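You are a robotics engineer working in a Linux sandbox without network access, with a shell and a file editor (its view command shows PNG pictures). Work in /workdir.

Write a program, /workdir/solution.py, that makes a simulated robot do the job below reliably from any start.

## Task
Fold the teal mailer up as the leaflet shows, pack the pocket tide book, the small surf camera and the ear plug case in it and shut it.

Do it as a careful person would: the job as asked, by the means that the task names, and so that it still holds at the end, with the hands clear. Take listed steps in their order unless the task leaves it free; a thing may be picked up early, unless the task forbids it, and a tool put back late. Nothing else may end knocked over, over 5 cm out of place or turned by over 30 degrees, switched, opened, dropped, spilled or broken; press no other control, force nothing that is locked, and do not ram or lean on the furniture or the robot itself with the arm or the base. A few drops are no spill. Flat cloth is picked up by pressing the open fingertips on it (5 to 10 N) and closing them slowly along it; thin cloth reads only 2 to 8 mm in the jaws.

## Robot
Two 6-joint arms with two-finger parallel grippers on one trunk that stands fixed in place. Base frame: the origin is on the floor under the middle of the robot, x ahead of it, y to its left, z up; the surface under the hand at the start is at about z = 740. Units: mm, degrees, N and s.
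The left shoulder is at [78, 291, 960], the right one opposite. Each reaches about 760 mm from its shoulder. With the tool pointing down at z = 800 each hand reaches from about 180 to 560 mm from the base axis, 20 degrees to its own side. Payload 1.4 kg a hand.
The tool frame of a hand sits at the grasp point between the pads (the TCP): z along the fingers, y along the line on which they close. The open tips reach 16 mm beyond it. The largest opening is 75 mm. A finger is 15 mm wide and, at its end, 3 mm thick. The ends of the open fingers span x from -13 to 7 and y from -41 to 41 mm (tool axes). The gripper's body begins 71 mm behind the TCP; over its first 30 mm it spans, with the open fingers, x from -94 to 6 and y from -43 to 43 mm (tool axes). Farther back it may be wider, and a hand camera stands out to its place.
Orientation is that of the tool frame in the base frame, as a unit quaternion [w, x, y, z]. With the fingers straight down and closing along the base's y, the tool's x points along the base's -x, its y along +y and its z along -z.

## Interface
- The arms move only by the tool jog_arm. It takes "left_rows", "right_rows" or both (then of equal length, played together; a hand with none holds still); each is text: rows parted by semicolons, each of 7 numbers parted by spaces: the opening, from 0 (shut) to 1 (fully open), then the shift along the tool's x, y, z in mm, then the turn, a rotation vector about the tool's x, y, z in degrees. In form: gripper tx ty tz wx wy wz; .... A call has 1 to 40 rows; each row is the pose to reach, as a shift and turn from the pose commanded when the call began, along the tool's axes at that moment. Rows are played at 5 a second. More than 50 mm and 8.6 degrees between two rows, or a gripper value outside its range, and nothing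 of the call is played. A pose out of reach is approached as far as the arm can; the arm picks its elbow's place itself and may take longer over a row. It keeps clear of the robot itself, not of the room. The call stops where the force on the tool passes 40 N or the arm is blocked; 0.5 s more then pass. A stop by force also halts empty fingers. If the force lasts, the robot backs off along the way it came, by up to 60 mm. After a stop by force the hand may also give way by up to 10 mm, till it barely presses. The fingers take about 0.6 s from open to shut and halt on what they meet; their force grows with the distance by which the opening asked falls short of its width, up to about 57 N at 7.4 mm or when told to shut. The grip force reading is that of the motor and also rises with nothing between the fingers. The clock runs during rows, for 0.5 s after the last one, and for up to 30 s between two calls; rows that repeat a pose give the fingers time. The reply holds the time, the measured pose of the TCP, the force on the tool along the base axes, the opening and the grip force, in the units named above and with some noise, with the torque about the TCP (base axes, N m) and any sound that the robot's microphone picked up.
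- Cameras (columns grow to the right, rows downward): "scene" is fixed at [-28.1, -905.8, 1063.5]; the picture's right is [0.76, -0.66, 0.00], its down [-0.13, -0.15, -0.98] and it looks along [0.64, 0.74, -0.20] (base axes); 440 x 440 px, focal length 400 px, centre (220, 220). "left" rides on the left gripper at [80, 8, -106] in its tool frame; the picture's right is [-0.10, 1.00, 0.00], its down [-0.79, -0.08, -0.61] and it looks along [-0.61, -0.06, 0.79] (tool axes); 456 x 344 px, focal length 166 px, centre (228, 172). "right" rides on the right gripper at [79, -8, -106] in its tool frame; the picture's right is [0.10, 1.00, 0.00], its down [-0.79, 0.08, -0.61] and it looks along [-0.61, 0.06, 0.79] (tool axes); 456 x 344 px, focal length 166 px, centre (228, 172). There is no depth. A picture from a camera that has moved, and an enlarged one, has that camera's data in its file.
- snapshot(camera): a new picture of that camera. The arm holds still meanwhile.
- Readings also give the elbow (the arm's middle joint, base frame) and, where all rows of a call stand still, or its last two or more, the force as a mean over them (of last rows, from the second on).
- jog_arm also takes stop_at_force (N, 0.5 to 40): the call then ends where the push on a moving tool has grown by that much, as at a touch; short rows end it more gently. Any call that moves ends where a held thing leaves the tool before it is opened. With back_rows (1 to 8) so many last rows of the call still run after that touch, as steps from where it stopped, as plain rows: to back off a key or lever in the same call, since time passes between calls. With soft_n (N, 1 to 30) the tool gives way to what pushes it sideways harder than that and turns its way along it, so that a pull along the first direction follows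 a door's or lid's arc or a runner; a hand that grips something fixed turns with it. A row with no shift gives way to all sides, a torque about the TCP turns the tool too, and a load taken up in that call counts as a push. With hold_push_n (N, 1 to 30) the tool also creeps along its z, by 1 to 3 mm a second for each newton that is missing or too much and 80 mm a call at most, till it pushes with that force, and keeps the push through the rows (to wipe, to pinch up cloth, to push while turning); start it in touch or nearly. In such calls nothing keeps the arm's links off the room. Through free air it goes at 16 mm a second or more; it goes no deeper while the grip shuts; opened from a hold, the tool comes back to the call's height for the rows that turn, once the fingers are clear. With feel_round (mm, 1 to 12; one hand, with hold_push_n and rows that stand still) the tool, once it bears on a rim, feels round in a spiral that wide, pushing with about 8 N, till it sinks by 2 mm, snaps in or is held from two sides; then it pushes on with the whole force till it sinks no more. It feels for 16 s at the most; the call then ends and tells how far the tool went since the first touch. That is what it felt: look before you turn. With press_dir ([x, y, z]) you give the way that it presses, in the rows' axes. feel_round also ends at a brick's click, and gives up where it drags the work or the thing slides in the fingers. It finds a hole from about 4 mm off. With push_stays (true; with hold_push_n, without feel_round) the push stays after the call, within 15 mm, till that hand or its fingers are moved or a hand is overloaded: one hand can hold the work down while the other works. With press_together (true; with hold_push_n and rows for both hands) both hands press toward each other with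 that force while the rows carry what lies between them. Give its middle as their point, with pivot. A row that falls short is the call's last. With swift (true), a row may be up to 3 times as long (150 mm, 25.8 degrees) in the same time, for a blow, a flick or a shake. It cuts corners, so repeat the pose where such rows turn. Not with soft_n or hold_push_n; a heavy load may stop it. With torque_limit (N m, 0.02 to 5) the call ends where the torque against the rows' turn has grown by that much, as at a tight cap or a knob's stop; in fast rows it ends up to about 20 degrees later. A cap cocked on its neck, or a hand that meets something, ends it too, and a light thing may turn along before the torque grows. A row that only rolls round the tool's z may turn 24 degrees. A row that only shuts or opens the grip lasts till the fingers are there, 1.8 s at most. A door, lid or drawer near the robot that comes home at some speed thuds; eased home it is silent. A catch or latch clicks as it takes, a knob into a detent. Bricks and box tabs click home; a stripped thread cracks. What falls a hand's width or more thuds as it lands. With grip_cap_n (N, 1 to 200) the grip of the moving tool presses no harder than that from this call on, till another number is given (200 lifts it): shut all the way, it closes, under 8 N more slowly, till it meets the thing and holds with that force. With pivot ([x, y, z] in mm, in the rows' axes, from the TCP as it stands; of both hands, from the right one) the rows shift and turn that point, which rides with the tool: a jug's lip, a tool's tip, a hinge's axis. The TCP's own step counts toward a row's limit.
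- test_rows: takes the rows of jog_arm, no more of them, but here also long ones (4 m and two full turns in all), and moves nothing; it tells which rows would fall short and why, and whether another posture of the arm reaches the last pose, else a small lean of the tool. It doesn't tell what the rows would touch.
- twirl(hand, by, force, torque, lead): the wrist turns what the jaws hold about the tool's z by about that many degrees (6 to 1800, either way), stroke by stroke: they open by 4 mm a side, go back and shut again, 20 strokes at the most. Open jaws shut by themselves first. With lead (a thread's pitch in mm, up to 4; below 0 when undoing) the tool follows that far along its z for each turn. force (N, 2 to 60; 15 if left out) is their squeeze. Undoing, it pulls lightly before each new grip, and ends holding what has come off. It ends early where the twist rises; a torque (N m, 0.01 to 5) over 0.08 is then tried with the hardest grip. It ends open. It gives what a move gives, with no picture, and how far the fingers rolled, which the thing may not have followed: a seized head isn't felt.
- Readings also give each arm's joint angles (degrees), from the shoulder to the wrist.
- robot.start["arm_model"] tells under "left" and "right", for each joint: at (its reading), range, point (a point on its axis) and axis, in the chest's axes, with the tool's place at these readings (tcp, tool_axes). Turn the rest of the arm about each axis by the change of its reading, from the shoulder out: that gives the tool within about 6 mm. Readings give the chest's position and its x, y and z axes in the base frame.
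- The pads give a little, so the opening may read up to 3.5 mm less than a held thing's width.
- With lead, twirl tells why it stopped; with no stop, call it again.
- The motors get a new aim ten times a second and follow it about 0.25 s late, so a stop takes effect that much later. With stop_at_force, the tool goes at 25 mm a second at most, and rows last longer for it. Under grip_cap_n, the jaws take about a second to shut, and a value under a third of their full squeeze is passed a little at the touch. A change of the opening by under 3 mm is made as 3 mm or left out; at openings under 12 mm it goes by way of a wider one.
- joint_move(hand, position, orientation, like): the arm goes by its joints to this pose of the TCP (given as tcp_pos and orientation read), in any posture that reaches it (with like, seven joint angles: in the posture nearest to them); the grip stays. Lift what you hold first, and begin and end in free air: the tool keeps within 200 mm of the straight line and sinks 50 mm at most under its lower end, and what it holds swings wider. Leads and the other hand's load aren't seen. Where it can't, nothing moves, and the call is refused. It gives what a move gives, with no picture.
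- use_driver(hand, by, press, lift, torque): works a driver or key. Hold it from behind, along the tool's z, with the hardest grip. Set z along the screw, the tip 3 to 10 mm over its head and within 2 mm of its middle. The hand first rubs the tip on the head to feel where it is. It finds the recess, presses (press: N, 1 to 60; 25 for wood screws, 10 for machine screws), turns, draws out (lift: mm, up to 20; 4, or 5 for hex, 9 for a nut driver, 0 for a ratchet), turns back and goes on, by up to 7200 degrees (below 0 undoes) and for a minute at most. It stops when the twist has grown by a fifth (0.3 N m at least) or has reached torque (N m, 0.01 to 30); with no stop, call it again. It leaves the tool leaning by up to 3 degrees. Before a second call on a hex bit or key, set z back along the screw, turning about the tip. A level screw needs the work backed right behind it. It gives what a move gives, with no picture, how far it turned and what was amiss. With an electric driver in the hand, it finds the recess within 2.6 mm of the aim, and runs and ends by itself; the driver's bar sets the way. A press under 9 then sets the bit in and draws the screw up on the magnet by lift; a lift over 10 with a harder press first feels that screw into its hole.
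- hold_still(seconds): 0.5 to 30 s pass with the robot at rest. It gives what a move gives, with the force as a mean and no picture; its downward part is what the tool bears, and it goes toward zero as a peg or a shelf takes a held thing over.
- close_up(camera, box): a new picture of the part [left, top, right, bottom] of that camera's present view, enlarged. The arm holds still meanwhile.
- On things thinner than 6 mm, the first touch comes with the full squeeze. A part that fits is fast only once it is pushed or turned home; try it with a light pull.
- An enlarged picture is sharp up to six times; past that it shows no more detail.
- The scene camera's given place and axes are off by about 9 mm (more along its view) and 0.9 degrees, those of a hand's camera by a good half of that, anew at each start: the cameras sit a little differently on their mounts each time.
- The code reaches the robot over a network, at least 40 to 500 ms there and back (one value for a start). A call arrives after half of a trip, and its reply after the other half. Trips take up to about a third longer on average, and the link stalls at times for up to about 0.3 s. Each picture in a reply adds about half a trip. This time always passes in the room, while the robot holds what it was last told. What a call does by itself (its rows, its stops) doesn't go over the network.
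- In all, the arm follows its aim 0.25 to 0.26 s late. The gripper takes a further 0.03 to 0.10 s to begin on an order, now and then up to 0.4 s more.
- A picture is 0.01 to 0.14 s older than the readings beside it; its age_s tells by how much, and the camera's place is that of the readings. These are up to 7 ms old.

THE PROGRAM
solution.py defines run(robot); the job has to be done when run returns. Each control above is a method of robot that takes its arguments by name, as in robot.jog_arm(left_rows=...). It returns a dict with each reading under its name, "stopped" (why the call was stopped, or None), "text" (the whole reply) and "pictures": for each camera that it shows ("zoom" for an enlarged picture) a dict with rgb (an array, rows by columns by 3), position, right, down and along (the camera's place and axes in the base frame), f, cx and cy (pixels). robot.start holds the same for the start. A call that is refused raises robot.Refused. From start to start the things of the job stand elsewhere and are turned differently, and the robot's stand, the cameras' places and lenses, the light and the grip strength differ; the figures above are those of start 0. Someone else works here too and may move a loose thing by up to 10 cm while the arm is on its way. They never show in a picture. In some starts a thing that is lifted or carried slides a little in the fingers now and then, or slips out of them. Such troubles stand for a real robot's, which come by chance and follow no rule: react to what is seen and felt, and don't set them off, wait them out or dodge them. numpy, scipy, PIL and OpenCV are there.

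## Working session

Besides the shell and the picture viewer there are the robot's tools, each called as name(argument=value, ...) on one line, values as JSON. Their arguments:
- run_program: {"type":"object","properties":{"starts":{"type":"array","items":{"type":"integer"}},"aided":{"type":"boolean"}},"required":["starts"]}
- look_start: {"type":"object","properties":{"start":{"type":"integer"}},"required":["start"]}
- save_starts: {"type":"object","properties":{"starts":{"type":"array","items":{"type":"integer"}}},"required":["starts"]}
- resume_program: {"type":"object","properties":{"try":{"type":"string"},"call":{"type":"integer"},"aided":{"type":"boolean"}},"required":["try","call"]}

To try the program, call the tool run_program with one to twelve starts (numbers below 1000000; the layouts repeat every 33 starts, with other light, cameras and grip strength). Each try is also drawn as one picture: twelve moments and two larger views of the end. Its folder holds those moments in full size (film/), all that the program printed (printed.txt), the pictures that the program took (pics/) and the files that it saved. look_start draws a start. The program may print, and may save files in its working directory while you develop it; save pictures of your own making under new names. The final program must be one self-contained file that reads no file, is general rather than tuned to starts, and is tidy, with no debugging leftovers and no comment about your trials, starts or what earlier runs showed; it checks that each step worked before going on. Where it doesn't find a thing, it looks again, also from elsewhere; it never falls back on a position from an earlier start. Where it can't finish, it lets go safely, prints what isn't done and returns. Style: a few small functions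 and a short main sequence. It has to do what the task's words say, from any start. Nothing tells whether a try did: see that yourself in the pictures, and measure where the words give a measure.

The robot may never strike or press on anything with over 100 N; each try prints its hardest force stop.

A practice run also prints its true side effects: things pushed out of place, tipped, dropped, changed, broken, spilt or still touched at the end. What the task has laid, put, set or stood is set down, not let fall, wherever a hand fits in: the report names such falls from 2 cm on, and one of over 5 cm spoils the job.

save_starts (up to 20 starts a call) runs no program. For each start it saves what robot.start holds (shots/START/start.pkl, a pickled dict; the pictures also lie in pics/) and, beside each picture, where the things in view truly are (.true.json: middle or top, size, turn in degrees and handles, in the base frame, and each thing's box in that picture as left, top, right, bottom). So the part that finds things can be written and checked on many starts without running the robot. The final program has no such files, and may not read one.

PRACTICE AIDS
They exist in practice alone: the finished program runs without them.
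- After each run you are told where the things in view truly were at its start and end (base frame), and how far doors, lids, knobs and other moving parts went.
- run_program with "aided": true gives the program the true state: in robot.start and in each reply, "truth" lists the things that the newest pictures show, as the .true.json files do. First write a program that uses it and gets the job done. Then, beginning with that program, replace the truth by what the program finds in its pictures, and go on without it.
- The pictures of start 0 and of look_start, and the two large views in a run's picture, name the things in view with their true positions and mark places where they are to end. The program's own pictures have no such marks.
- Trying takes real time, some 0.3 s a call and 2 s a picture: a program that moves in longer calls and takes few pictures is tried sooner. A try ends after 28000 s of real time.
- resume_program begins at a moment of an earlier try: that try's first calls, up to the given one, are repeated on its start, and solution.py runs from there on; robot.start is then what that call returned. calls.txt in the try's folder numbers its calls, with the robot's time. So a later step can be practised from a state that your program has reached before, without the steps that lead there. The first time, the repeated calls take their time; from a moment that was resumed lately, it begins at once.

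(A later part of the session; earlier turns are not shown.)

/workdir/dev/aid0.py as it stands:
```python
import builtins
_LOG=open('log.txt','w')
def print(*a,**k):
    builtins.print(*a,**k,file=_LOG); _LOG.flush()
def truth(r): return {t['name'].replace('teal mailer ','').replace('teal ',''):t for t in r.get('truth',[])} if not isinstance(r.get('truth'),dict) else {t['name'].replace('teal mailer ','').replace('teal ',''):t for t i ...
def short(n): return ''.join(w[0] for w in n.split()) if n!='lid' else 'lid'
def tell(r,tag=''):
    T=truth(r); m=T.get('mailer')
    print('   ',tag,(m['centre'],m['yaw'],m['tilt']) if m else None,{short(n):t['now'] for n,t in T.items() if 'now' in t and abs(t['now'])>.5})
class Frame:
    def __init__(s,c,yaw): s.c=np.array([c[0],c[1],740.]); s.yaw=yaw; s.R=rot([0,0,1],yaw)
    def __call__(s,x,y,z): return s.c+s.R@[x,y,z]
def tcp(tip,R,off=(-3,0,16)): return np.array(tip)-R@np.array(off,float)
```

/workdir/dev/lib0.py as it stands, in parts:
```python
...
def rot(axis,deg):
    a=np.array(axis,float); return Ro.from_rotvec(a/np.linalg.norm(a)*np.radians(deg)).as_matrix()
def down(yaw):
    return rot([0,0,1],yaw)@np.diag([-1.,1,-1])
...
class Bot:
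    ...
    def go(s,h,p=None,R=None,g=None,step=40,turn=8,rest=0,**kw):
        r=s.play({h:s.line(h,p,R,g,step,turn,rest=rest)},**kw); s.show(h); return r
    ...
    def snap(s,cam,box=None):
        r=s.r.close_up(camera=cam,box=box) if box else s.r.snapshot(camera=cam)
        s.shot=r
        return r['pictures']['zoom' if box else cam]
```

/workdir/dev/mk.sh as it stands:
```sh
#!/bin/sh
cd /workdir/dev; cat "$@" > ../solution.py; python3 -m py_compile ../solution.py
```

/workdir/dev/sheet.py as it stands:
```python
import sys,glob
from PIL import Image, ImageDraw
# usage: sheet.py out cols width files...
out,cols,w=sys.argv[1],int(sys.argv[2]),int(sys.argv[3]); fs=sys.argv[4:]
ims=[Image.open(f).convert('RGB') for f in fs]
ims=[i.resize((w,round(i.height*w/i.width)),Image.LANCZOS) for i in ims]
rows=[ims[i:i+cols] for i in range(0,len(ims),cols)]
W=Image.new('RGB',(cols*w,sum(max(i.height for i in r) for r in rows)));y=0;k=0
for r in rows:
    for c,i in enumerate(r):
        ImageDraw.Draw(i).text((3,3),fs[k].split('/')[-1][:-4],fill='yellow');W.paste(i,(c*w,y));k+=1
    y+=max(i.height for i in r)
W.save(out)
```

run_program(starts=[22], aided=true)

```text
start 22: the program ran to its end; ended at 27 s after 21 calls; force stops 0; side effects: none; picture: runs/006_start22/film.png
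truly, at the start (base frame, mm): teal mailer middle [420.0, 56.0, 741.0], turned -75.0 degrees; pocket tide book middle [670.0, 356.0, 748.0], turned 61.0 degrees; teal mailer inside top [424.0, 57.0, 743.0], turned -75.0 degrees; small surf camera middle [629.0, -203.0, 752.0], turned -35.0 degrees; ear plug case middle [448.0, 497.0, 749.0], turned 91.0 degrees; teal mailer right front ear middle [367.0, -73.0, 741.0], turned to -0.0 degrees (shut 90.0, open 0.0); teal mailer front wall middle [338.0, 34.0, 741.0], turned to -0.0 degrees (shut 90.0, open 0.0); teal mailer left inner wall middle [371.0, 241.0, 741.0], turned to 0.0 degrees (shut 90.0, open 0.0); teal mailer left wall top middle [380.0, 208.0, 741.0], turned to 0.0 degrees (shut 90.0, open 0.0); teal mailer left front ear middle [310.0, 142.0, 741.0], turned to -0.0 degrees (shut 90.0, open 0.0); teal mailer left outer wall middle [389.0, 175.0, 741.0], turned to -0.0 degrees (shut 90.0, open 0.0); teal mailer right outer wall middle [451.0, -62.0, 741.0], turned to -0.0 degrees (shut 90.0, open 0.0); teal mailer right wall top middle [460.0, -96.0, 741.0], turned to 0.0 degrees (shut 90.0, open 0.0); teal mailer right inner wall middle [469.0, -129.0, 741.0], turned to 0.0 degrees (shut 90.0, open 0.0); teal mailer left back ear middle [473.0, 185.0, 741.0], turned to 0.0 degrees (shut 90.0, open 0.0); teal mailer right back ear middle [530.0, -30.0, 741.0], turned to 0.0 degrees (shut 90.0, open 0.0)
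truly, at the end (base frame, mm): teal mailer middle [420.0, 56.0, 741.0], turned -75.0 degrees; pocket tide book middle [670.0, 356.0, 748.0], turned 61.0 degrees; teal mailer inside top [424.0, 57.0, 743.0], turned -75.0 degrees; small surf camera middle [629.0, -203.0, 752.0], turned -35.0 degrees; ear plug case middle [448.0, 497.0, 749.0], turned 91.0 degrees; teal mailer left front ear middle [310.0, 142.0, 741.0], turned to -0.0 degrees (shut 90.0, open 0.0); teal mailer left outer wall middle [389.0, 175.0, 741.0], turned to -0.0 degrees (shut 90.0, open 0.0); teal mailer left wall top middle [380.0, 208.0, 741.0], turned to 0.0 degrees (shut 90.0, open 0.0); teal mailer front wall middle [338.0, 34.0, 741.0], turned to -0.0 degrees (shut 90.0, open 0.0); teal mailer left inner wall middle [371.0, 241.0, 741.0], turned to 0.0 degrees (shut 90.0, open 0.0); teal mailer left back ear middle [473.0, 185.0, 741.0], turned to 0.0 degrees (shut 90.0, open 0.0); teal mailer right front ear middle [367.0, -73.0, 741.0], turned to -0.0 degrees (shut 90.0, open 0.0); teal mailer back wall middle [503.0, 78.0, 741.0], turned to -0.0 degrees (shut 90.0, open 0.0); teal mailer right outer wall middle [451.0, -62.0, 741.0], turned to -0.0 degrees (shut 90.0, open 0.0); teal mailer right wall top middle [460.0, -96.0, 741.0], turned to 0.0 degrees (shut 90.0, open 0.0); teal mailer right inner wall middle [469.0, -129.0, 741.0], turned to 0.0 degrees (shut 90.0, open 0.0)
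truly, parts that move: teal mailer right front ear turns from 90 (shut) to 0 (open) degrees: -0 at the start, -0 to -0 on the way, -0 at the end; teal mailer front wall turns from 90 (shut) to 0 (open) degrees: -0 at the start, -0 to -0 on the way, -0 at the end; teal mailer left inner wall turns from 90 (shut) to 0 (open) degrees: 0 at the start, 0 to 0 on the way, 0 at the end; teal mailer left wall top turns from 90 (shut) to 0 (open) degrees: 0 at the start, 0 to 0 on the way, 0 at the end; teal mailer left front ear turns from 90 (shut) to 0 (open) degrees: -0 at the start, -0 to -0 on the way, -0 at the end; teal mailer left outer wall turns from 90 (shut) to 0 (open) degrees: -0 at the start, -0 to -0 on the way, -0 at the end; teal mailer right outer wall turns from 90 (shut) to 0 (open) degrees: -0 at the start, -0 to -0 on the way, -0 at the end; teal mailer right wall top turns from 90 (shut) to 0 (open) degrees: 0 at the start, 0 to 0 on the way, 0 at the end
```

```bash
cd /workdir; R=$(ls -d runs/* | tail -1); cat $R/log.txt;  python3 dev/sheet.py v/a.png 4 456 $(ls $R/pics/*.png | grep -v 000_)
```

```text
t2.3 r p [ 281.  -329.5  949.9] err [ 1.   0.5 -0.1] rerr [0.3 0.3 0. ] F [-0.3, 0.8, 0.0] w 75.0
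t4.3 l p [330.4 106.9 998.3] err [ 0.4 -3.1 -1.7] rerr [-0.6 -0.3  0.7] F [-3.0, 2.1, -2.4] w 75.0
t10.2 l p [330.6 129.2 900.7] err [ 0.6 -0.8  0.7] rerr [ 0.6 -0.4  0.2] F [-1.3, -0.1, 0.2] w 75.0
t13.4 r p [329.5 -37.6 960.5] err [-0.5  2.4  0.5] rerr [ 1.  -0.1  0.2] F [-2.4, -3.2, -0.5] w 75.0
234.37150054972554 189.4858463544424
t18.1 r p [330.3 -40.9 954.9] err [ 0.3 -0.9 -5.1] rerr [-0.6  1.1 -0.8] F [3.6, 2.8, 1.0] w 75.0
234.43194792270893 186.13893650940147
t23.0 r p [328.9 -38.  955.6] err [-1.1  2.  -4.4] rerr [-0.3  0.9  0.5] F [2.9, 2.6, 0.5] w 0.0
233.7203773481211 187.08447787261014
t26.6 r p [330.2 -41.5 962. ] err [ 0.2 -1.5  2. ] rerr [ 0.5 -0.  -0.6] F [-1.3, -1.5, -0.7] w 22.0
234.63461788083455 189.32914530666287
```

View /workdir/v/a.png

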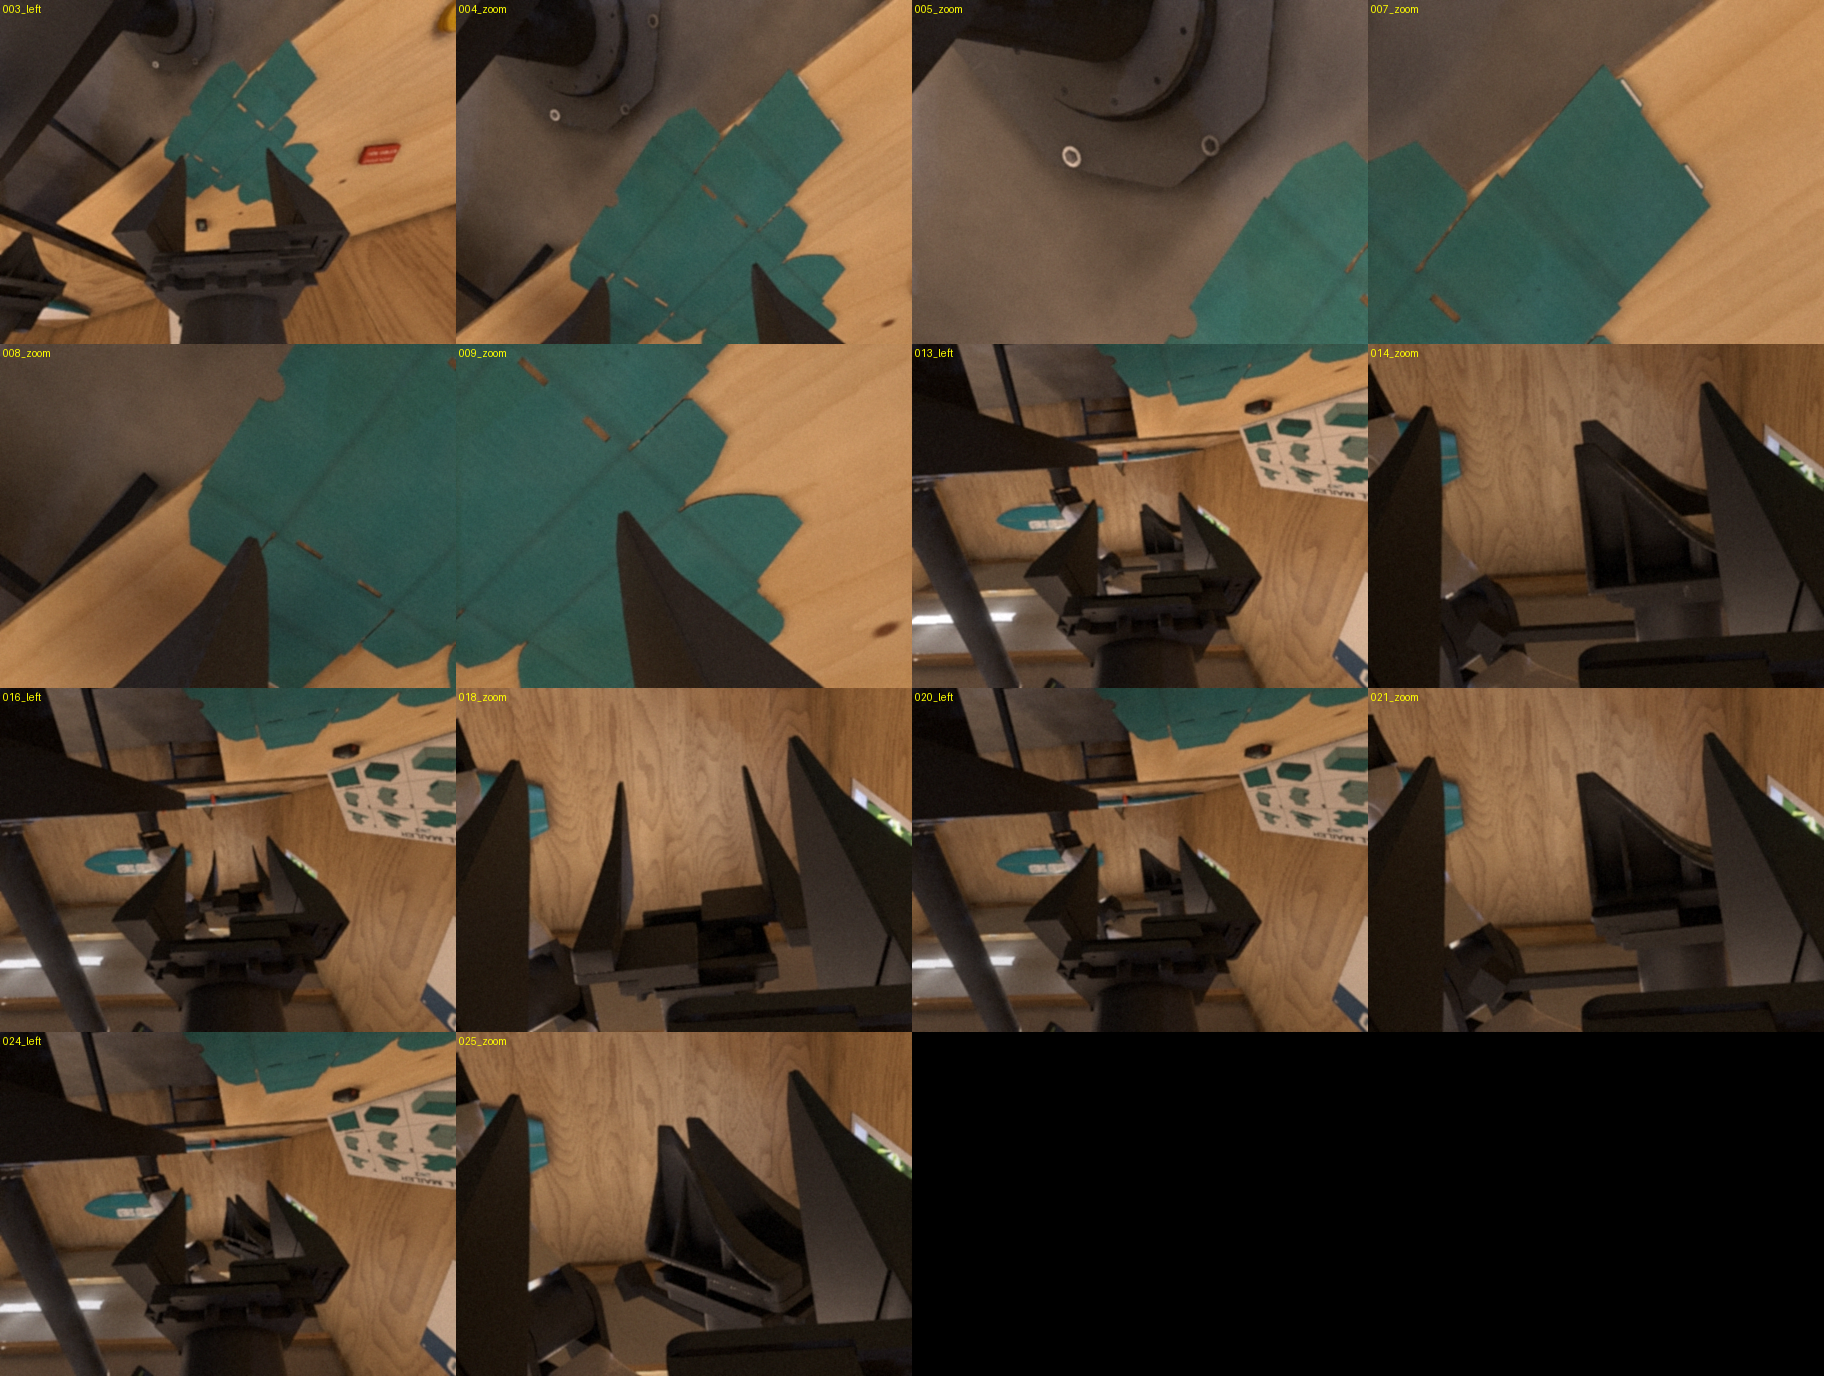

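```bash
cd /workdir; cat > dev/u.py <<'E'
import json,numpy as np,cv2,pickle,glob
from scipy.spatial.transform import Rotation as Ro
np.set_printoptions(precision=2,suppress=True,linewidth=170)
def load(f):
    f=f[:-4] if f.endswith('.png') else f
    p={k:(np.array(v) if isinstance(v,list) else v) for k,v in json.load(open(f+'.json')).items()}
    p['rgb']=cv2.imread(f+'.png')[...,::-1].copy(); return p
def start(s): return pickle.load(open(f'/workdir/shots/{s}/start.pkl','rb'))
def true(s):
    T={}
    for c in ['scene','left','right']:
        for t in json.load(open(f'/workdir/shots/{s}/pics/000_{c}.true.json'))['things']: T[t['name']]=t
    return T
def save(f,im): cv2.imwrite(f,np.ascontiguousarray(im[...,::-1]))
E
python3 - <<'E'
import sys; sys.path.insert(0,'dev')
from u import *
from scipy.optimize import least_squares
d='runs/006_start22/pics/'
# hand picked crease crossings / corners in the zooms (pixel) -> mailer frame
obs=[('007_zoom',(235,65),(-222.5,-50.5)),('007_zoom',(342,206),(-222.5,50.5)),('008_zoom',(273,191),(89,-55.5)),('008_zoom',(392,267),(89,55.5)),('009_zoom',(174,104),(-89,55.5)),('007_zoom',(52,270),(-89,-55.5)),('009_zoom',(226,167),(-81,117)),('009_zoom',(304,245),(-79,221.7))]
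P={n:load(d+n) for n in ['003_left','004_zoom','005_zoom','007_zoom','008_zoom','009_zoom']}
a=np.radians(-75);Rm=Ro.from_rotvec([0,0,a]).as_matrix();c=np.array([420,56,742.8])
def proj(p,X,x):
    C=Ro.from_rotvec(x[3:]).as_matrix()@np.array([p['right'],p['down'],p['along']]).T
    Q=(X@Rm.T+c-p['position']-x[:3])@C
    return np.stack([p['cx']+p['f']*Q[...,0]/Q[...,2]-.5,p['cy']+p['f']*Q[...,1]/Q[...,2]-.5],-1)
r=least_squares(lambda x:np.concatenate([proj(P[n],np.array([*X,0]),x)-u for n,u,X in obs]),np.zeros(6),x_scale=[1,1,1,.01,.01,.01])
print(r.x[:3],np.degrees(r.x[3:]),r.fun)
S=3
X,Y=np.meshgrid(np.arange(-240,240,1/S),np.arange(290,-130,-1/S));G=np.stack([X,Y,0*X],-1)
out=np.zeros(X.shape+(3,),'u1')
for n,p in P.items():
    uv=proj(p,G,r.x).astype('f4');im=cv2.remap(p['rgb'],uv[...,0],uv[...,1],cv2.INTER_CUBIC)
    ok=(uv[...,0]>1)&(uv[...,0]<454)&(uv[...,1]>1)&(uv[...,1]<342); out[ok]=im[ok]
out=np.clip(out*1.4,0,255).astype('u1')
for x in range(-240,240,20):
    for y in range(-120,290,20): cv2.circle(out,((x+240)*S,(290-y)*S),1 if x%100 or y%100 else 3,(255,255,255),-1)
save('v/a.png',out)
E
```

```text
[ 12.4  -11.78  18.18] [4.   2.76 0.61] [-1.01 -2.68  0.61  2.37  2.26 -0.69  0.7   2.36  0.46  0.37  0.78 -0.24 -3.52 -1.01 -0.14  0.31]
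```

View /workdir/v/a.png

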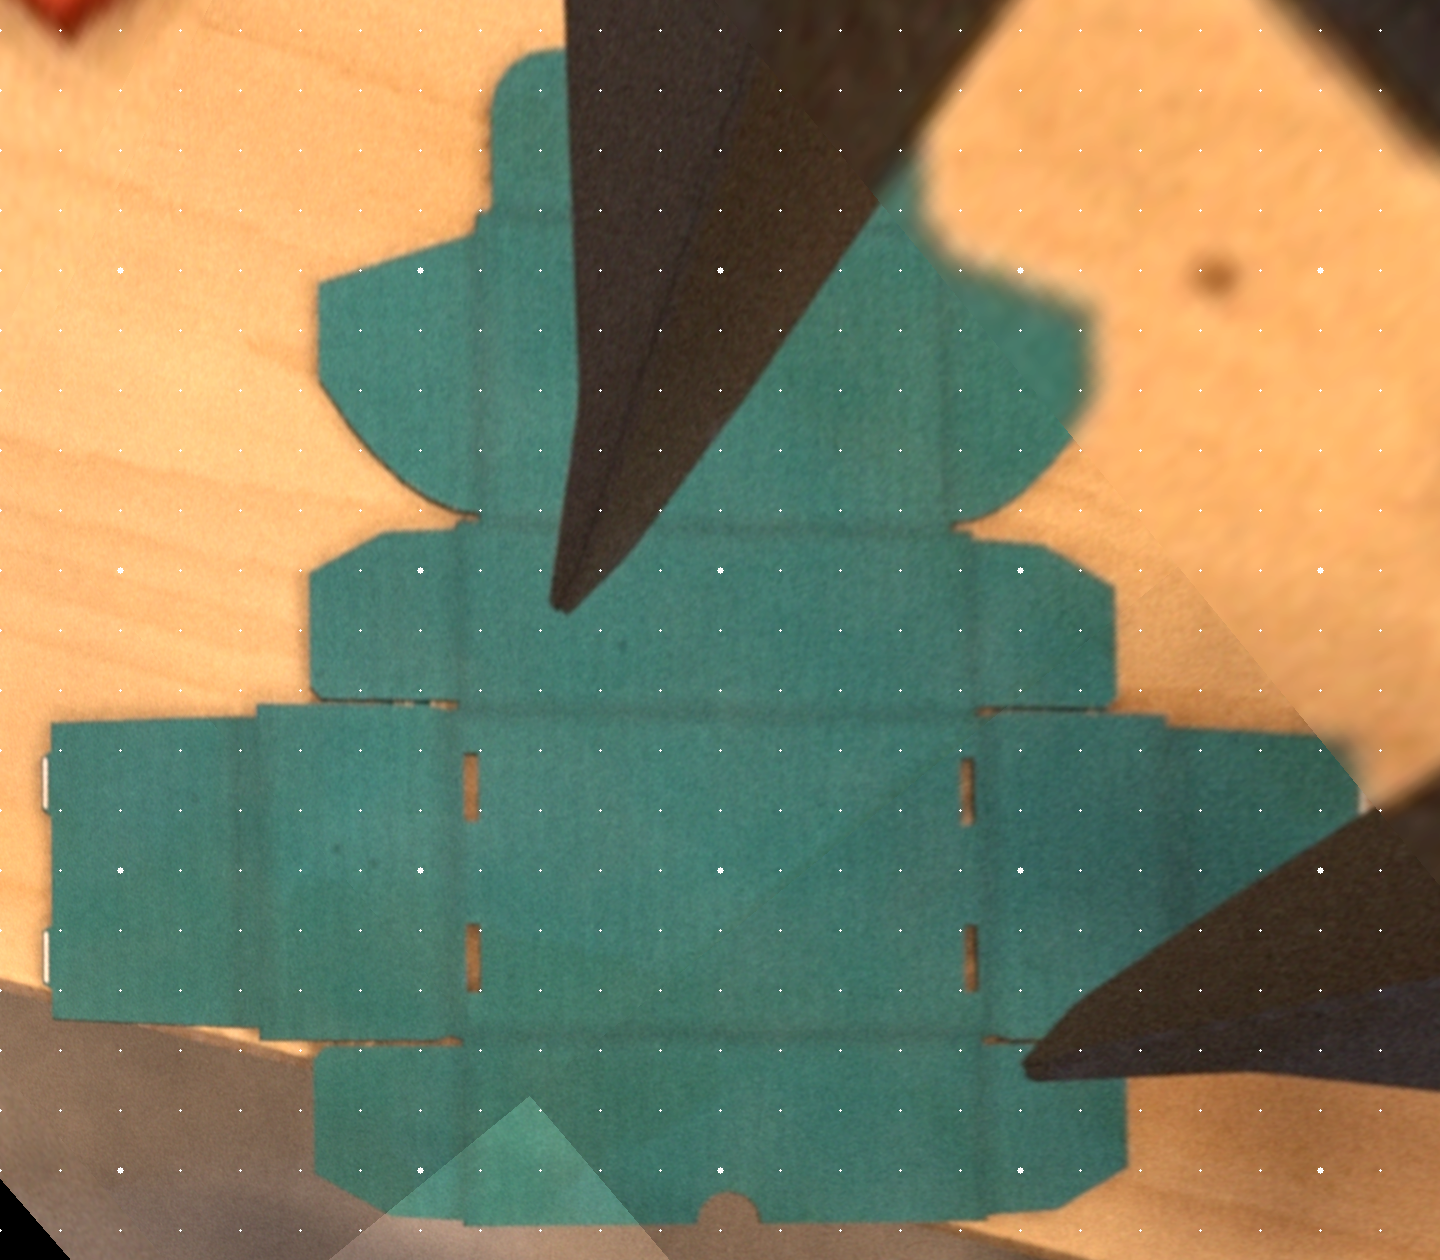

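```bash
cd /workdir; cat > dev/fit0.py <<'E'
import sys; sys.path.insert(0,'/workdir/dev')
from u import *
from scipy.optimize import least_squares
from scipy.ndimage import map_coordinates
TOP=2.8
# right half, counter-clockwise
HALF=np.array([(10,-117),(87.4,-117),(87.4,-115),(111,-113.5),(136,-100),(136,-60),(133,-57.5),(133,-56),(153.8,-56),(153.8,-52),(222.5,-49.5),
 (222.5,49.5),(153.8,52),(153.8,56),(133,56),(133,57.5),(136,60),(136,100),(111,113.5),(87.4,115),(87.4,117),(80,118),(92,121),(105,130),(118,144),(131,163),(131,196),(81,213),(81,221.7),(76,221.7),(76,258),(73,269),(66,276),(55,279)],float)
def outline(H=HALF): return np.vstack([H,(H*[-1,1])[::-1]])
def samples(poly,step=5,minlen=6):
    P=[];N=[];I=[]
    for i,(a,b) in enumerate(zip(poly,np.roll(poly,-1,0))):
        L=np.linalg.norm(b-a)
        if L<minlen or (i==len(poly)-1): continue
        n=max(1,int(L/step)); t=(np.arange(n)+.5)/n
        P+=list(a+t[:,None]*(b-a)); N+=[np.array([b[1]-a[1],a[0]-b[0]])/L]*n; I+=[i]*n
    return np.array(P),np.array(N),np.array(I)
def cam(p): return np.array([p['right'],p['down'],p['along']]).T
def px(p,Q): return np.stack([p['cx']+p['f']*Q[...,0]/Q[...,2]-.5,p['cy']+p['f']*Q[...,1]/Q[...,2]-.5],-1)
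def tealness(rgb):
    f=rgb.astype('f4'); return (f[...,1]-f[...,0])/(f[...,1]+f[...,0]+20)
def edges(p,uv,n,L):
    k=np.arange(-L,L+.01,.5); S=uv[:,None]+k[None,:,None]*n[:,None]
    H,W=p['rgb'].shape[:2]
    ok=(S[...,0].min(1)>0)&(S[...,0].max(1)<W-1)&(S[...,1].min(1)>0)&(S[...,1].max(1)<H-1)
    col=cv2.remap(p['rgb'].astype('f4'),S[...,0].astype('f4'),S[...,1].astype('f4'),cv2.INTER_LINEAR)
    t=np.clip((tealness(col)-.06)/.1,-1,1); c=np.cumsum(t,1); j=c.argmax(1); r=np.arange(len(j))
    ok&=(j>3)&(j<len(k)-5); j=np.clip(j,4,len(k)-6)
    a=col[r,j-4];b=col[r,j+5]
    ok&=(tealness(a)>.12)&(tealness(b)<.03)
    w=col[r[:,None],j[:,None]+np.arange(-4,6)]
    d=(a-b); al=np.clip(((w-b[:,None])*d[:,None]).sum(-1)/((d*d).sum(-1)[:,None]+1),0,1)
    off=k[j-4]+(al.sum(1)-.5)*.5
    return off,ok,b
def fit(ps,R,t,poly,Ls=(14,8,5,4,4)):
    # R,t : mailer frame -> camera frame
    P,N,I=samples(poly); P=np.c_[P,np.full(len(P),TOP)]; N=np.c_[N,0*N[:,0]]; T=np.cross([0,0,1],N)
    for L in Ls:
        obs=[]
        for p in ps:
            Q=P@R.T+t; uv=px(p,Q); tt=px(p,Q+T@R.T)-uv; n=np.c_[tt[:,1],-tt[:,0]]; n/=np.linalg.norm(n,axis=1)[:,None]
            n*=np.sign(((px(p,Q+N@R.T)-uv)*n).sum(1))[:,None]
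            off,ok,b=edges(p,uv,n,L); ok&=Q[:,2]>10; ok&=b.max(1)>70
            obs.append((p,np.where(ok)[0],(uv+off[:,None]*n)[ok],n[ok]))
        def res(x):
            Q=P@(R@Ro.from_rotvec(x[3:]/200).as_matrix()).T+t+x[:3]
            return np.concatenate([((px(p,Q[i])-u)*n).sum(1) for p,i,u,n in obs])
        r=least_squares(res,np.zeros(6),loss='cauchy',f_scale=max(.4,L/6))
        R=R@Ro.from_rotvec(r.x[3:]/200).as_matrix(); t=t+r.x[:3]
    return R,t,obs,r.fun
if __name__=='__main__':
    allp=[];poly=outline()
    for s in range(33):
        d=start(s);m=true(s)['teal mailer'];Rm=Ro.from_euler('z',m['yaw'],degrees=True).as_matrix();c=np.array([*m['centre'][:2],740])
        for h in ['left','right']:
            p=d['pictures'][h];C=cam(p)
            R,t,obs,f=fit([p],C.T@Rm,C.T@(c-p['position']),poly)
            Ct=Rm@R.T;pt=c-Ct@t
            n=(abs(f)<.7).sum()
            if s<14: print(s,h,n,len(f),pt-p['position'],np.degrees(Ro.from_matrix(Ct@C.T).as_rotvec()))
            if n>130: allp.append((p,R,t))
    S=3;X,Y=np.meshgrid(np.arange(-10,240,1/S),np.arange(290,-130,-1/S));acc=[]
    for p,R,t in allp:
        for sg in (1,-1):
            Q=np.stack([X*sg,Y,0*X+TOP],-1)@R.T+t;uv=px(p,Q).astype('f4')
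            im=cv2.remap(p['rgb'],uv[...,0],uv[...,1],cv2.INTER_CUBIC); w=(im.max(-1)>75)*(Q[...,2]<330)
            acc.append((np.clip((tealness(im)+.15)/.45,0,1)*w,w))
    A=sum(a for a,w in acc)/(sum(w*1. for a,w in acc)+1e-6)
    im=np.repeat((A*255).astype('u1')[...,None],3,2)
    cv2.polylines(im,[np.round(np.c_[(poly[:,0]+10)*S,(290-poly[:,1])*S]*8).astype('i4')],True,(255,0,0),1,cv2.LINE_AA,3)
    save('/workdir/v/a.png',im); print(len(allp))
E
python3 dev/fit0.py
```

```text
0 left 206 224 [12.43  5.38 -1.34] [0.25 1.32 0.26]
0 right 235 270 [-4.12  0.43 -1.91] [-1.91 -1.37 -2.23]
1 left 193 222 [10.21 -1.92  1.66] [-2.16  2.52  1.16]
1 right 212 241 [1.82 0.97 4.22] [ 0.64  0.43 -0.97]
2 left 219 267 [-4.89 -4.66 -4.38] [ 0.4  -2.45  1.02]
2 right 235 248 [ 3.14 -1.37 -1.04] [-0.44 -2.35  1.18]
3 left 255 263 [-17.9    5.12   5.37] [ 0.44 -4.3  -0.05]
3 right 203 243 [-11.96  10.18  -3.22] [-1.68 -2.9  -2.11]
4 left 193 232 [0.91 1.21 5.48] [-2.4   1.35 -1.23]
4 right 242 262 [-7.39 -1.87  3.17] [-0.89 -0.78 -2.39]
5 left 156 161 [-7.21 -9.35  3.83] [ 1.74 -1.77  3.38]
5 right 182 191 [-3.13  0.49  2.86] [0.69 1.   1.51]
6 left 224 263 [ 3.14 -0.42 13.05] [0.26 3.08 2.56]
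6 right 253 269 [-4.2  -3.17  5.5 ] [ 1.14 -0.13  0.77]
7 left 189 205 [ 5.62 -1.24  3.8 ] [-0.44  0.42  5.07]
7 right 148 152 [7.18 6.08 4.02] [-0.16  3.97  0.89]
8 left 235 251 [3.31 6.66 6.28] [-1.68  1.36 -1.99]
8 right 213 236 [-7.36 10.18  4.89] [ 4.09 -0.69 -4.99]
9 left 246 257 [-7.47  3.39 11.66] [-1.4  -1.39 -1.85]
9 right 260 263 [-3.27 -0.02 -3.03] [ 0.44 -0.76 -2.26]
10 left 161 164 [-6.92 -5.03  2.71] [ 2.34 -0.57  1.68]
10 right 227 230 [14.89 -1.01 -7.28] [-3.01  0.83  0.94]
11 left 224 239 [-5.    7.64 -4.67] [ 0.37 -3.01 -1.12]
11 right 222 259 [ 6.57  4.43 -9.55] [-1.87  1.15 -0.1 ]
12 left 126 131 [ 8.3  -1.64  3.66] [ 1.21  0.55 -1.88]
12 right 225 254 [-5.56  3.22  3.32] [ 1.19 -0.89 -2.91]
13 left 237 245 [-3.88  6.19  7.47] [ 1.77  0.43 -0.34]
13 right 277 283 [  0.25   8.48 -10.11] [-2.5  -3.65  1.86]
63
```

View /workdir/v/a.png

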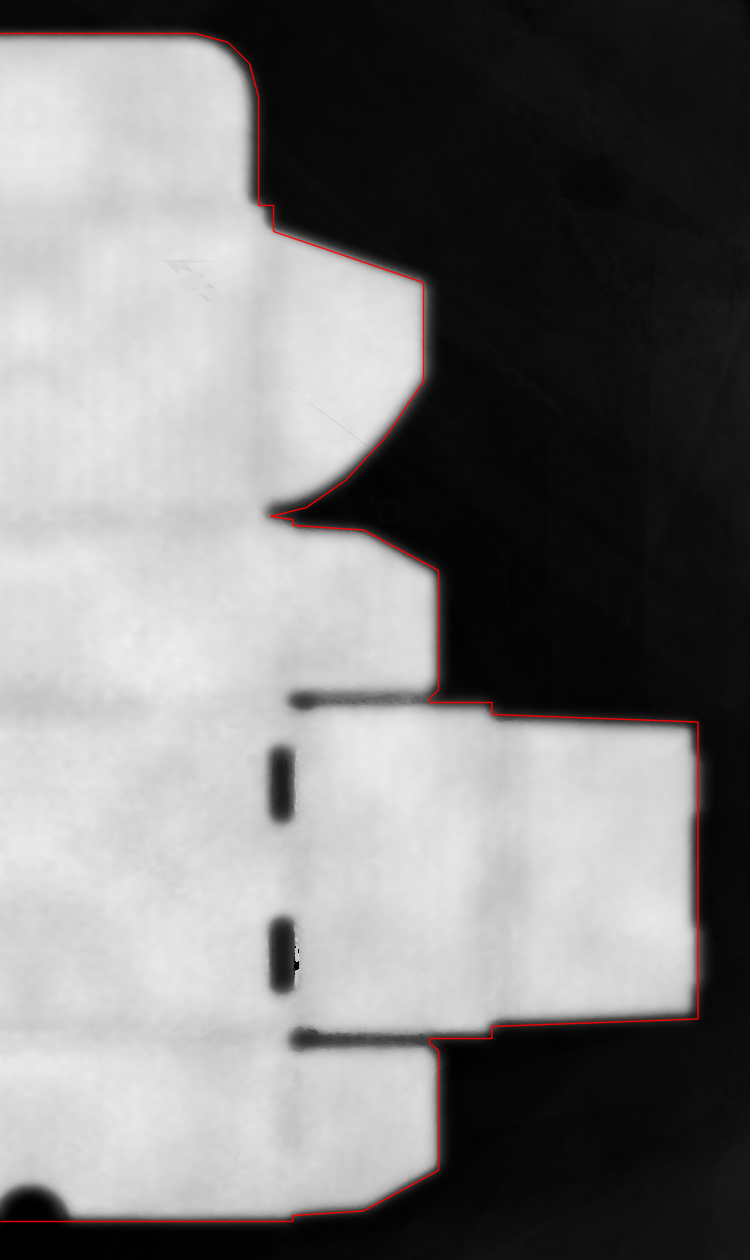

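```bash
cd /workdir
cat > dev/e4.py <<'E'
def run(robot):
    b=Bot(robot); T=truth(robot.start); M=Frame(T['mailer']['centre'],T['mailer']['yaw'])
    b.go('left',[330,330,860],down(0),g=1)
    b.snap('left',[176,120,280,198]); b.snap('left',[90,120,366,328])
    RL=rot([1,0,0],-25)@down(-70)
    b.go('left',tcp(M(0,0,60),RL),RL,g=0)
    b.go('left',tcp(M(0,0,-15),RL),step=15)
    RR=M.R@rot([1,0,0],45)@down(180)
    low=(0,39,16)
    print(RR@low, RR@[0,-39,16])
    b.go('right',tcp(M(0,-150,60),RR,low),RR,g=1)
    b.go('right',tcp(M(-30,-150,-25),RR,low),step=15,rest=2)
    b.snap('right');tell(b.shot)
    b.go('right',tcp(M(-30,-105,-25),RR,low),step=15,rest=2)
    b.snap('right');tell(b.shot)
    for y,z in [(-103,-5),(-100,5),(-98,15),(-96,25)]:
        tell(b.go('right',tcp(M(-30,y,z),RR,low),step=5,rest=1))
    tell(b.go('right',tcp(M(-30,-140,10),RR,low),step=15,rest=1),'released')
    RR=M.R@rot([1,0,0],30)@down(180)
    tip=(0,0,16)
    b.go('right',tcp(M(-30,-140,-10),RR,tip),RR,g=0,step=15,rest=3)
    for y,z in [(-110,-10),(-100,0),(-90,10),(-80,20),(-75,28)]:
        tell(b.go('right',tcp(M(-30,y,z),RR,tip),step=5,rest=1))
    b.snap('right');tell(b.shot)
    tell(b.go('right',tcp(M(-30,-110,10),RR,tip),step=15,rest=5),'released')
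    for y,z in [(-70,30),(-55,35)]:
        tell(b.go('right',tcp(M(-30,y,z),RR,tip),step=5,rest=1))
    tell(b.go('right',tcp(M(-30,-110,25),RR,tip),step=15,rest=5),'released')
    tell(robot.hold_still(seconds=5),'5s')
    for y,z in [(-55,35),(-40,35),(-30,32)]:
        tell(b.go('right',tcp(M(-30,y,z),RR,tip),step=5,rest=1))
    b.snap('scene');tell(b.shot)
    tell(b.go('right',tcp(M(-30,-110,25),RR,tip),step=15,rest=5),'released')
    tell(robot.hold_still(seconds=5),'5s')
    tell(robot.hold_still(seconds=20),'25s')
    b.snap('right');tell(b.shot)
E
dev/mk.sh lib0.py aid0.py e4.py
```

```text
(no output)
```

run_program(starts=[22], aided=true)

```text
start 22: the program ran to its end; ended at 83 s after 35 calls; force stops 0; side effects: lost mailer is still touched; picture: runs/007_start22/film.png
truly, at the start (base frame, mm): teal mailer middle [420.0, 56.0, 741.0], turned -75.0 degrees; pocket tide book middle [670.0, 356.0, 748.0], turned 61.0 degrees; teal mailer inside top [424.0, 57.0, 743.0], turned -75.0 degrees; small surf camera middle [629.0, -203.0, 752.0], turned -35.0 degrees; ear plug case middle [448.0, 497.0, 749.0], turned 91.0 degrees; teal mailer right front ear middle [367.0, -73.0, 741.0], turned to -0.0 degrees (shut 90.0, open 0.0); teal mailer front wall middle [338.0, 34.0, 741.0], turned to -0.0 degrees (shut 90.0, open 0.0); teal mailer left inner wall middle [371.0, 241.0, 741.0], turned to 0.0 degrees (shut 90.0, open 0.0); teal mailer left wall top middle [380.0, 208.0, 741.0], turned to 0.0 degrees (shut 90.0, open 0.0); teal mailer left front ear middle [310.0, 142.0, 741.0], turned to -0.0 degrees (shut 90.0, open 0.0); teal mailer left outer wall middle [389.0, 175.0, 741.0], turned to -0.0 degrees (shut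 90.0, open 0.0); teal mailer right outer wall middle [451.0, -62.0, 741.0], turned to -0.0 degrees (shut 90.0, open 0.0); teal mailer right wall top middle [460.0, -96.0, 741.0], turned to 0.0 degrees (shut 90.0, open 0.0); teal mailer right inner wall middle [469.0, -129.0, 741.0], turned to 0.0 degrees (shut 90.0, open 0.0); teal mailer left back ear middle [473.0, 185.0, 741.0], turned to 0.0 degrees (shut 90.0, open 0.0); teal mailer right back ear middle [530.0, -30.0, 741.0], turned to 0.0 degrees (shut 90.0, open 0.0)
truly, at the end (base frame, mm): teal mailer middle [420.0, 56.0, 741.0], turned -75.0 degrees; pocket tide book middle [670.0, 356.0, 748.0], turned 61.0 degrees; teal mailer inside top [424.0, 57.0, 743.0], turned -75.0 degrees; small surf camera middle [629.0, -203.0, 752.0], turned -35.0 degrees; ear plug case middle [448.0, 497.0, 749.0], turned 91.0 degrees; teal mailer back wall middle [503.0, 77.0, 741.0], turned to 0.0 degrees (shut 90.0, open 0.0); teal mailer front wall middle [338.0, 34.0, 742.0], turned to 0.0 degrees (shut 90.0, open 0.0); teal mailer left outer wall middle [389.0, 174.0, 741.0], turned to 0.0 degrees (shut 90.0, open 0.0); teal mailer left back ear middle [473.0, 185.0, 742.0], turned to 0.0 degrees (shut 90.0, open 0.0); teal mailer left front ear middle [311.0, 142.0, 742.0], turned to 0.0 degrees (shut 90.0, open 0.0); teal mailer left wall top middle [380.0, 208.0, 742.0], turned to -0.0 degrees (shut 90.0, open 0.0); teal mailer right outer wall middle [451.0, -63.0, 741.0], turned to 0.0 degrees (shut 90.0, open 0.0); teal mailer right back ear middle [530.0, -31.0, 742.0], turned to 0.0 degrees (shut 90.0, open 0.0); teal mailer lid middle [584.0, 99.0, 742.0], turned to -0.0 degrees (shut 90.0, open 0.0); teal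 mailer right front ear middle [367.0, -73.0, 742.0], turned to 0.0 degrees (shut 90.0, open 0.0); teal mailer left inner wall middle [372.0, 241.0, 742.0], turned to -0.0 degrees (shut 90.0, open 0.0)
truly, parts that move: teal mailer right front ear turns from 90 (shut) to 0 (open) degrees: -0 at the start, -0 to -0 on the way, 0 at the end; teal mailer front wall turns from 90 (shut) to 0 (open) degrees: -0 at the start, -0 to -0 on the way, 0 at the end; teal mailer left inner wall turns from 90 (shut) to 0 (open) degrees: 0 at the start, 0 to 0 on the way, -0 at the end; teal mailer left wall top turns from 90 (shut) to 0 (open) degrees: 0 at the start, 0 to 0 on the way, -0 at the end; teal mailer left front ear turns from 90 (shut) to 0 (open) degrees: -0 at the start, -0 to -0 on the way, 0 at the end; teal mailer left outer wall turns from 90 (shut) to 0 (open) degrees: -0 at the start, -0 to -0 on the way, 0 at the end; teal mailer right outer wall turns from 90 (shut) to 0 (open) degrees: -0 at the start, -0 to -0 on the way, 0 at the end; teal mailer right wall top turns from 90 (shut) to 0 (open) degrees: 0 at the start, 0 to 0 on the way, 0 at the end
```

```bash
cd /workdir; R=$(ls -d runs/* | tail -1); cat $R/log.txt;  python3 dev/sheet.py v/a.png 4 456 $(ls $R/pics/*.png | grep -v 000_)
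```

```text
t1.5 l p [332.4 329.2 865.6] err [ 2.4 -0.8  5.6] rerr [ 0.3 -0.9  0.3] F [0.9, -0.6, 1.9] w 75.0
t5.0 l p [419.7  68.7 816.8] err [0.7 3.4 3.5] rerr [-0.1 -0.5  0.7] F [-0.3, -0.3, 1.2] w 0.0
t6.8 l p [423.8  66.8 760.7] err [ 4.8  1.5 22.4] rerr [-0.3 -0.7  0.8] F [-0.7, 2.1, 10.8] w 0.0
[-15.7  -4.2 -38.9] [37.6 10.1 16.3]
t8.3 r p [276.4 -16.7 950. ] err [-14.4 -38.1 111.1] rerr [ 24.8  31.8 -72.8] F [-0.3, 0.0, 1.1] w 75.0
t9.3 r p [275.9 -15.2 948. ] err [ -7.2 -65.6 194.1] rerr [ 24.8  31.8 -72.7] F [1.2, -0.7, 0.3] w 75.0
     ([420.0, 56.0, 741.0], -75.0, 0) {}
t11.5 r p [295.8 -46.  911.6] err [ -30.7 -108.   157.7] rerr [ 22.9  31.4 -73. ] F [1.9, 3.6, -0.1] w 75.0
     ([420.0, 56.0, 741.0], -75.0, 0) {}
t13.8 r p [302.  -56.8 925. ] err [ -26.5 -119.3  151.1] rerr [ 23.8  31.3 -72.7] F [0.3, 1.0, -0.9] w 75.0
     ([420.0, 56.0, 741.0], -75.0, 0) {}
t15.4 r p [305.6 -64.9 931.3] err [ -25.8 -128.2  147.4] rerr [ 23.8  31.2 -72.7] F [0.4, 2.0, -0.4] w 75.0
     ([420.0, 56.0, 741.0], -75.0, 0) {}
t17.0 r p [307.4 -72.4 938.3] err [ -25.9 -136.2  144.4] rerr [ 23.7  31.1 -72.8] F [0.0, 1.6, -0.7] w 75.0
     ([420.0, 56.0, 741.0], -75.0, 0) {}
t18.6 r p [308.8 -80.1 943.3] err [ -26.4 -144.4  139.4] rerr [ 23.3  31.  -72.8] F [0.3, 0.9, -1.5] w 75.0
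     ([420.0, 56.0, 741.0], -75.0, 0) {}
t20.3 r p [285.7 -44.1 963.4] err [ -7.  -97.1 174.5] rerr [ 24.6  31.4 -72.1] F [-1.2, -3.5, -1.5] w 75.0
    released ([420.0, 56.0, 741.0], -75.0, 0) {}
t22.5 r p [270.2  -3.3 942.5] err [  0.9 -50.  198.6] rerr [ 23.9  30.  -72.6] F [0.5, 0.2, 0.8] w 0.0
t24.7 r p [283.3 -20.8 926.1] err [-15.  -75.2 182.2] rerr [ 23.4  30.3 -72.6] F [1.2, 2.1, 1.1] w 0.0
     ([420.0, 56.0, 741.0], -75.0, 0) {}
t26.3 r p [289.2 -33.3 923.1] err [-18.7 -90.3 169.2] rerr [ 22.8  30.4 -73. ] F [2.2, 3.1, 1.0] w 0.0
     ([420.0, 56.0, 741.0], -75.0, 0) {}
t27.9 r p [294.5 -45.6 926.1] err [ -23.1 -105.2  162.2] rerr [ 22.9  30.5 -72.8] F [2.4, 3.7, 0.1] w 0.0
     ([420.0, 56.0, 741.0], -75.0, 0) {}
t29.4 r p [302.3 -58.2 926.9] err [ -24.9 -120.4  153. ] rerr [ 23.1  30.5 -72.7] F [1.8, 3.1, 0.6] w 0.0
     ([420.0, 56.0, 741.0], -75.0, 0) {}
t30.8 r p [307.5 -65.5 929.9] err [ -24.6 -129.   148. ] rerr [ 23.4  30.3 -72.6] F [1.4, 2.4, 0.1] w 0.0
     ([420.0, 56.0, 741.0], -75.0, 0) {}
     ([420.0, 56.0, 741.0], -75.0, 0) {}
t33.6 r p [286.8 -33.4 942.1] err [-11.5 -87.8 178.2] rerr [ 24.3  31.1 -71.9] F [-1.0, -2.1, -1.8] w 0.0
    released ([420.0, 56.0, 741.0], -75.0, 0) {}
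t36.3 r p [307.1 -71.3 930.6] err [ -29.8 -136.1  146.7] rerr [ 22.7  30.5 -73.1] F [2.4, 2.0, 0.5] w 0.0
     ([420.0, 56.0, 741.0], -75.0, 0) {}
t38.1 r p [313.9 -84.9 925.3] err [ -37.5 -153.6  136.4] rerr [ 22.8  30.4 -73.1] F [2.9, 3.0, 1.2] w 0.0
     ([420.0, 56.0, 741.0], -75.0, 0) {}
t40.7 r p [288.5 -40.3 950.5] err [ -9.8 -94.7 171.6] rerr [ 24.1  31.3 -72.1] F [-1.6, -0.8, -1.1] w 0.0
    released ([420.0, 56.0, 741.0], -75.0, 0) {}
    5s ([420.0, 56.0, 741.0], -75.0, 0) {}
t49.8 r p [313.6 -85.3 925.8] err [ -37.8 -154.   136.9] rerr [ 22.8  30.4 -73. ] F [3.0, 2.7, 0.7] w 0.0
     ([420.0, 56.0, 741.0], -75.0, 0) {}
t51.5 r p [320.5 -96.  918.6] err [ -45.4 -168.6  129.7] rerr [ 23.   30.4 -73. ] F [2.3, 2.0, 1.2] w 0.0
     ([420.0, 56.0, 741.0], -75.0, 0) {}
t53.0 r p [ 324.5 -100.4  912.9] err [ -51.  -175.5  127. ] rerr [ 23.5  30.2 -72.8] F [3.3, 2.8, 1.0] w 0.0
     ([420.0, 56.0, 741.0], -75.0, 0) {}
     ([420.0, 56.0, 741.0], -75.0, 0) {}
t56.4 r p [287.6 -41.4 950.1] err [-10.7 -95.8 171.2] rerr [ 24.   31.6 -72.2] F [0.5, 0.1, -1.3] w 0.0
    released ([420.0, 56.0, 741.0], -75.0, 0) {}
    5s ([420.0, 56.0, 741.0], -75.0, 0) {}
    25s ([420.0, 56.0, 741.0], -75.0, 0) {}
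     ([420.0, 56.0, 741.0], -75.0, 0) {}
```

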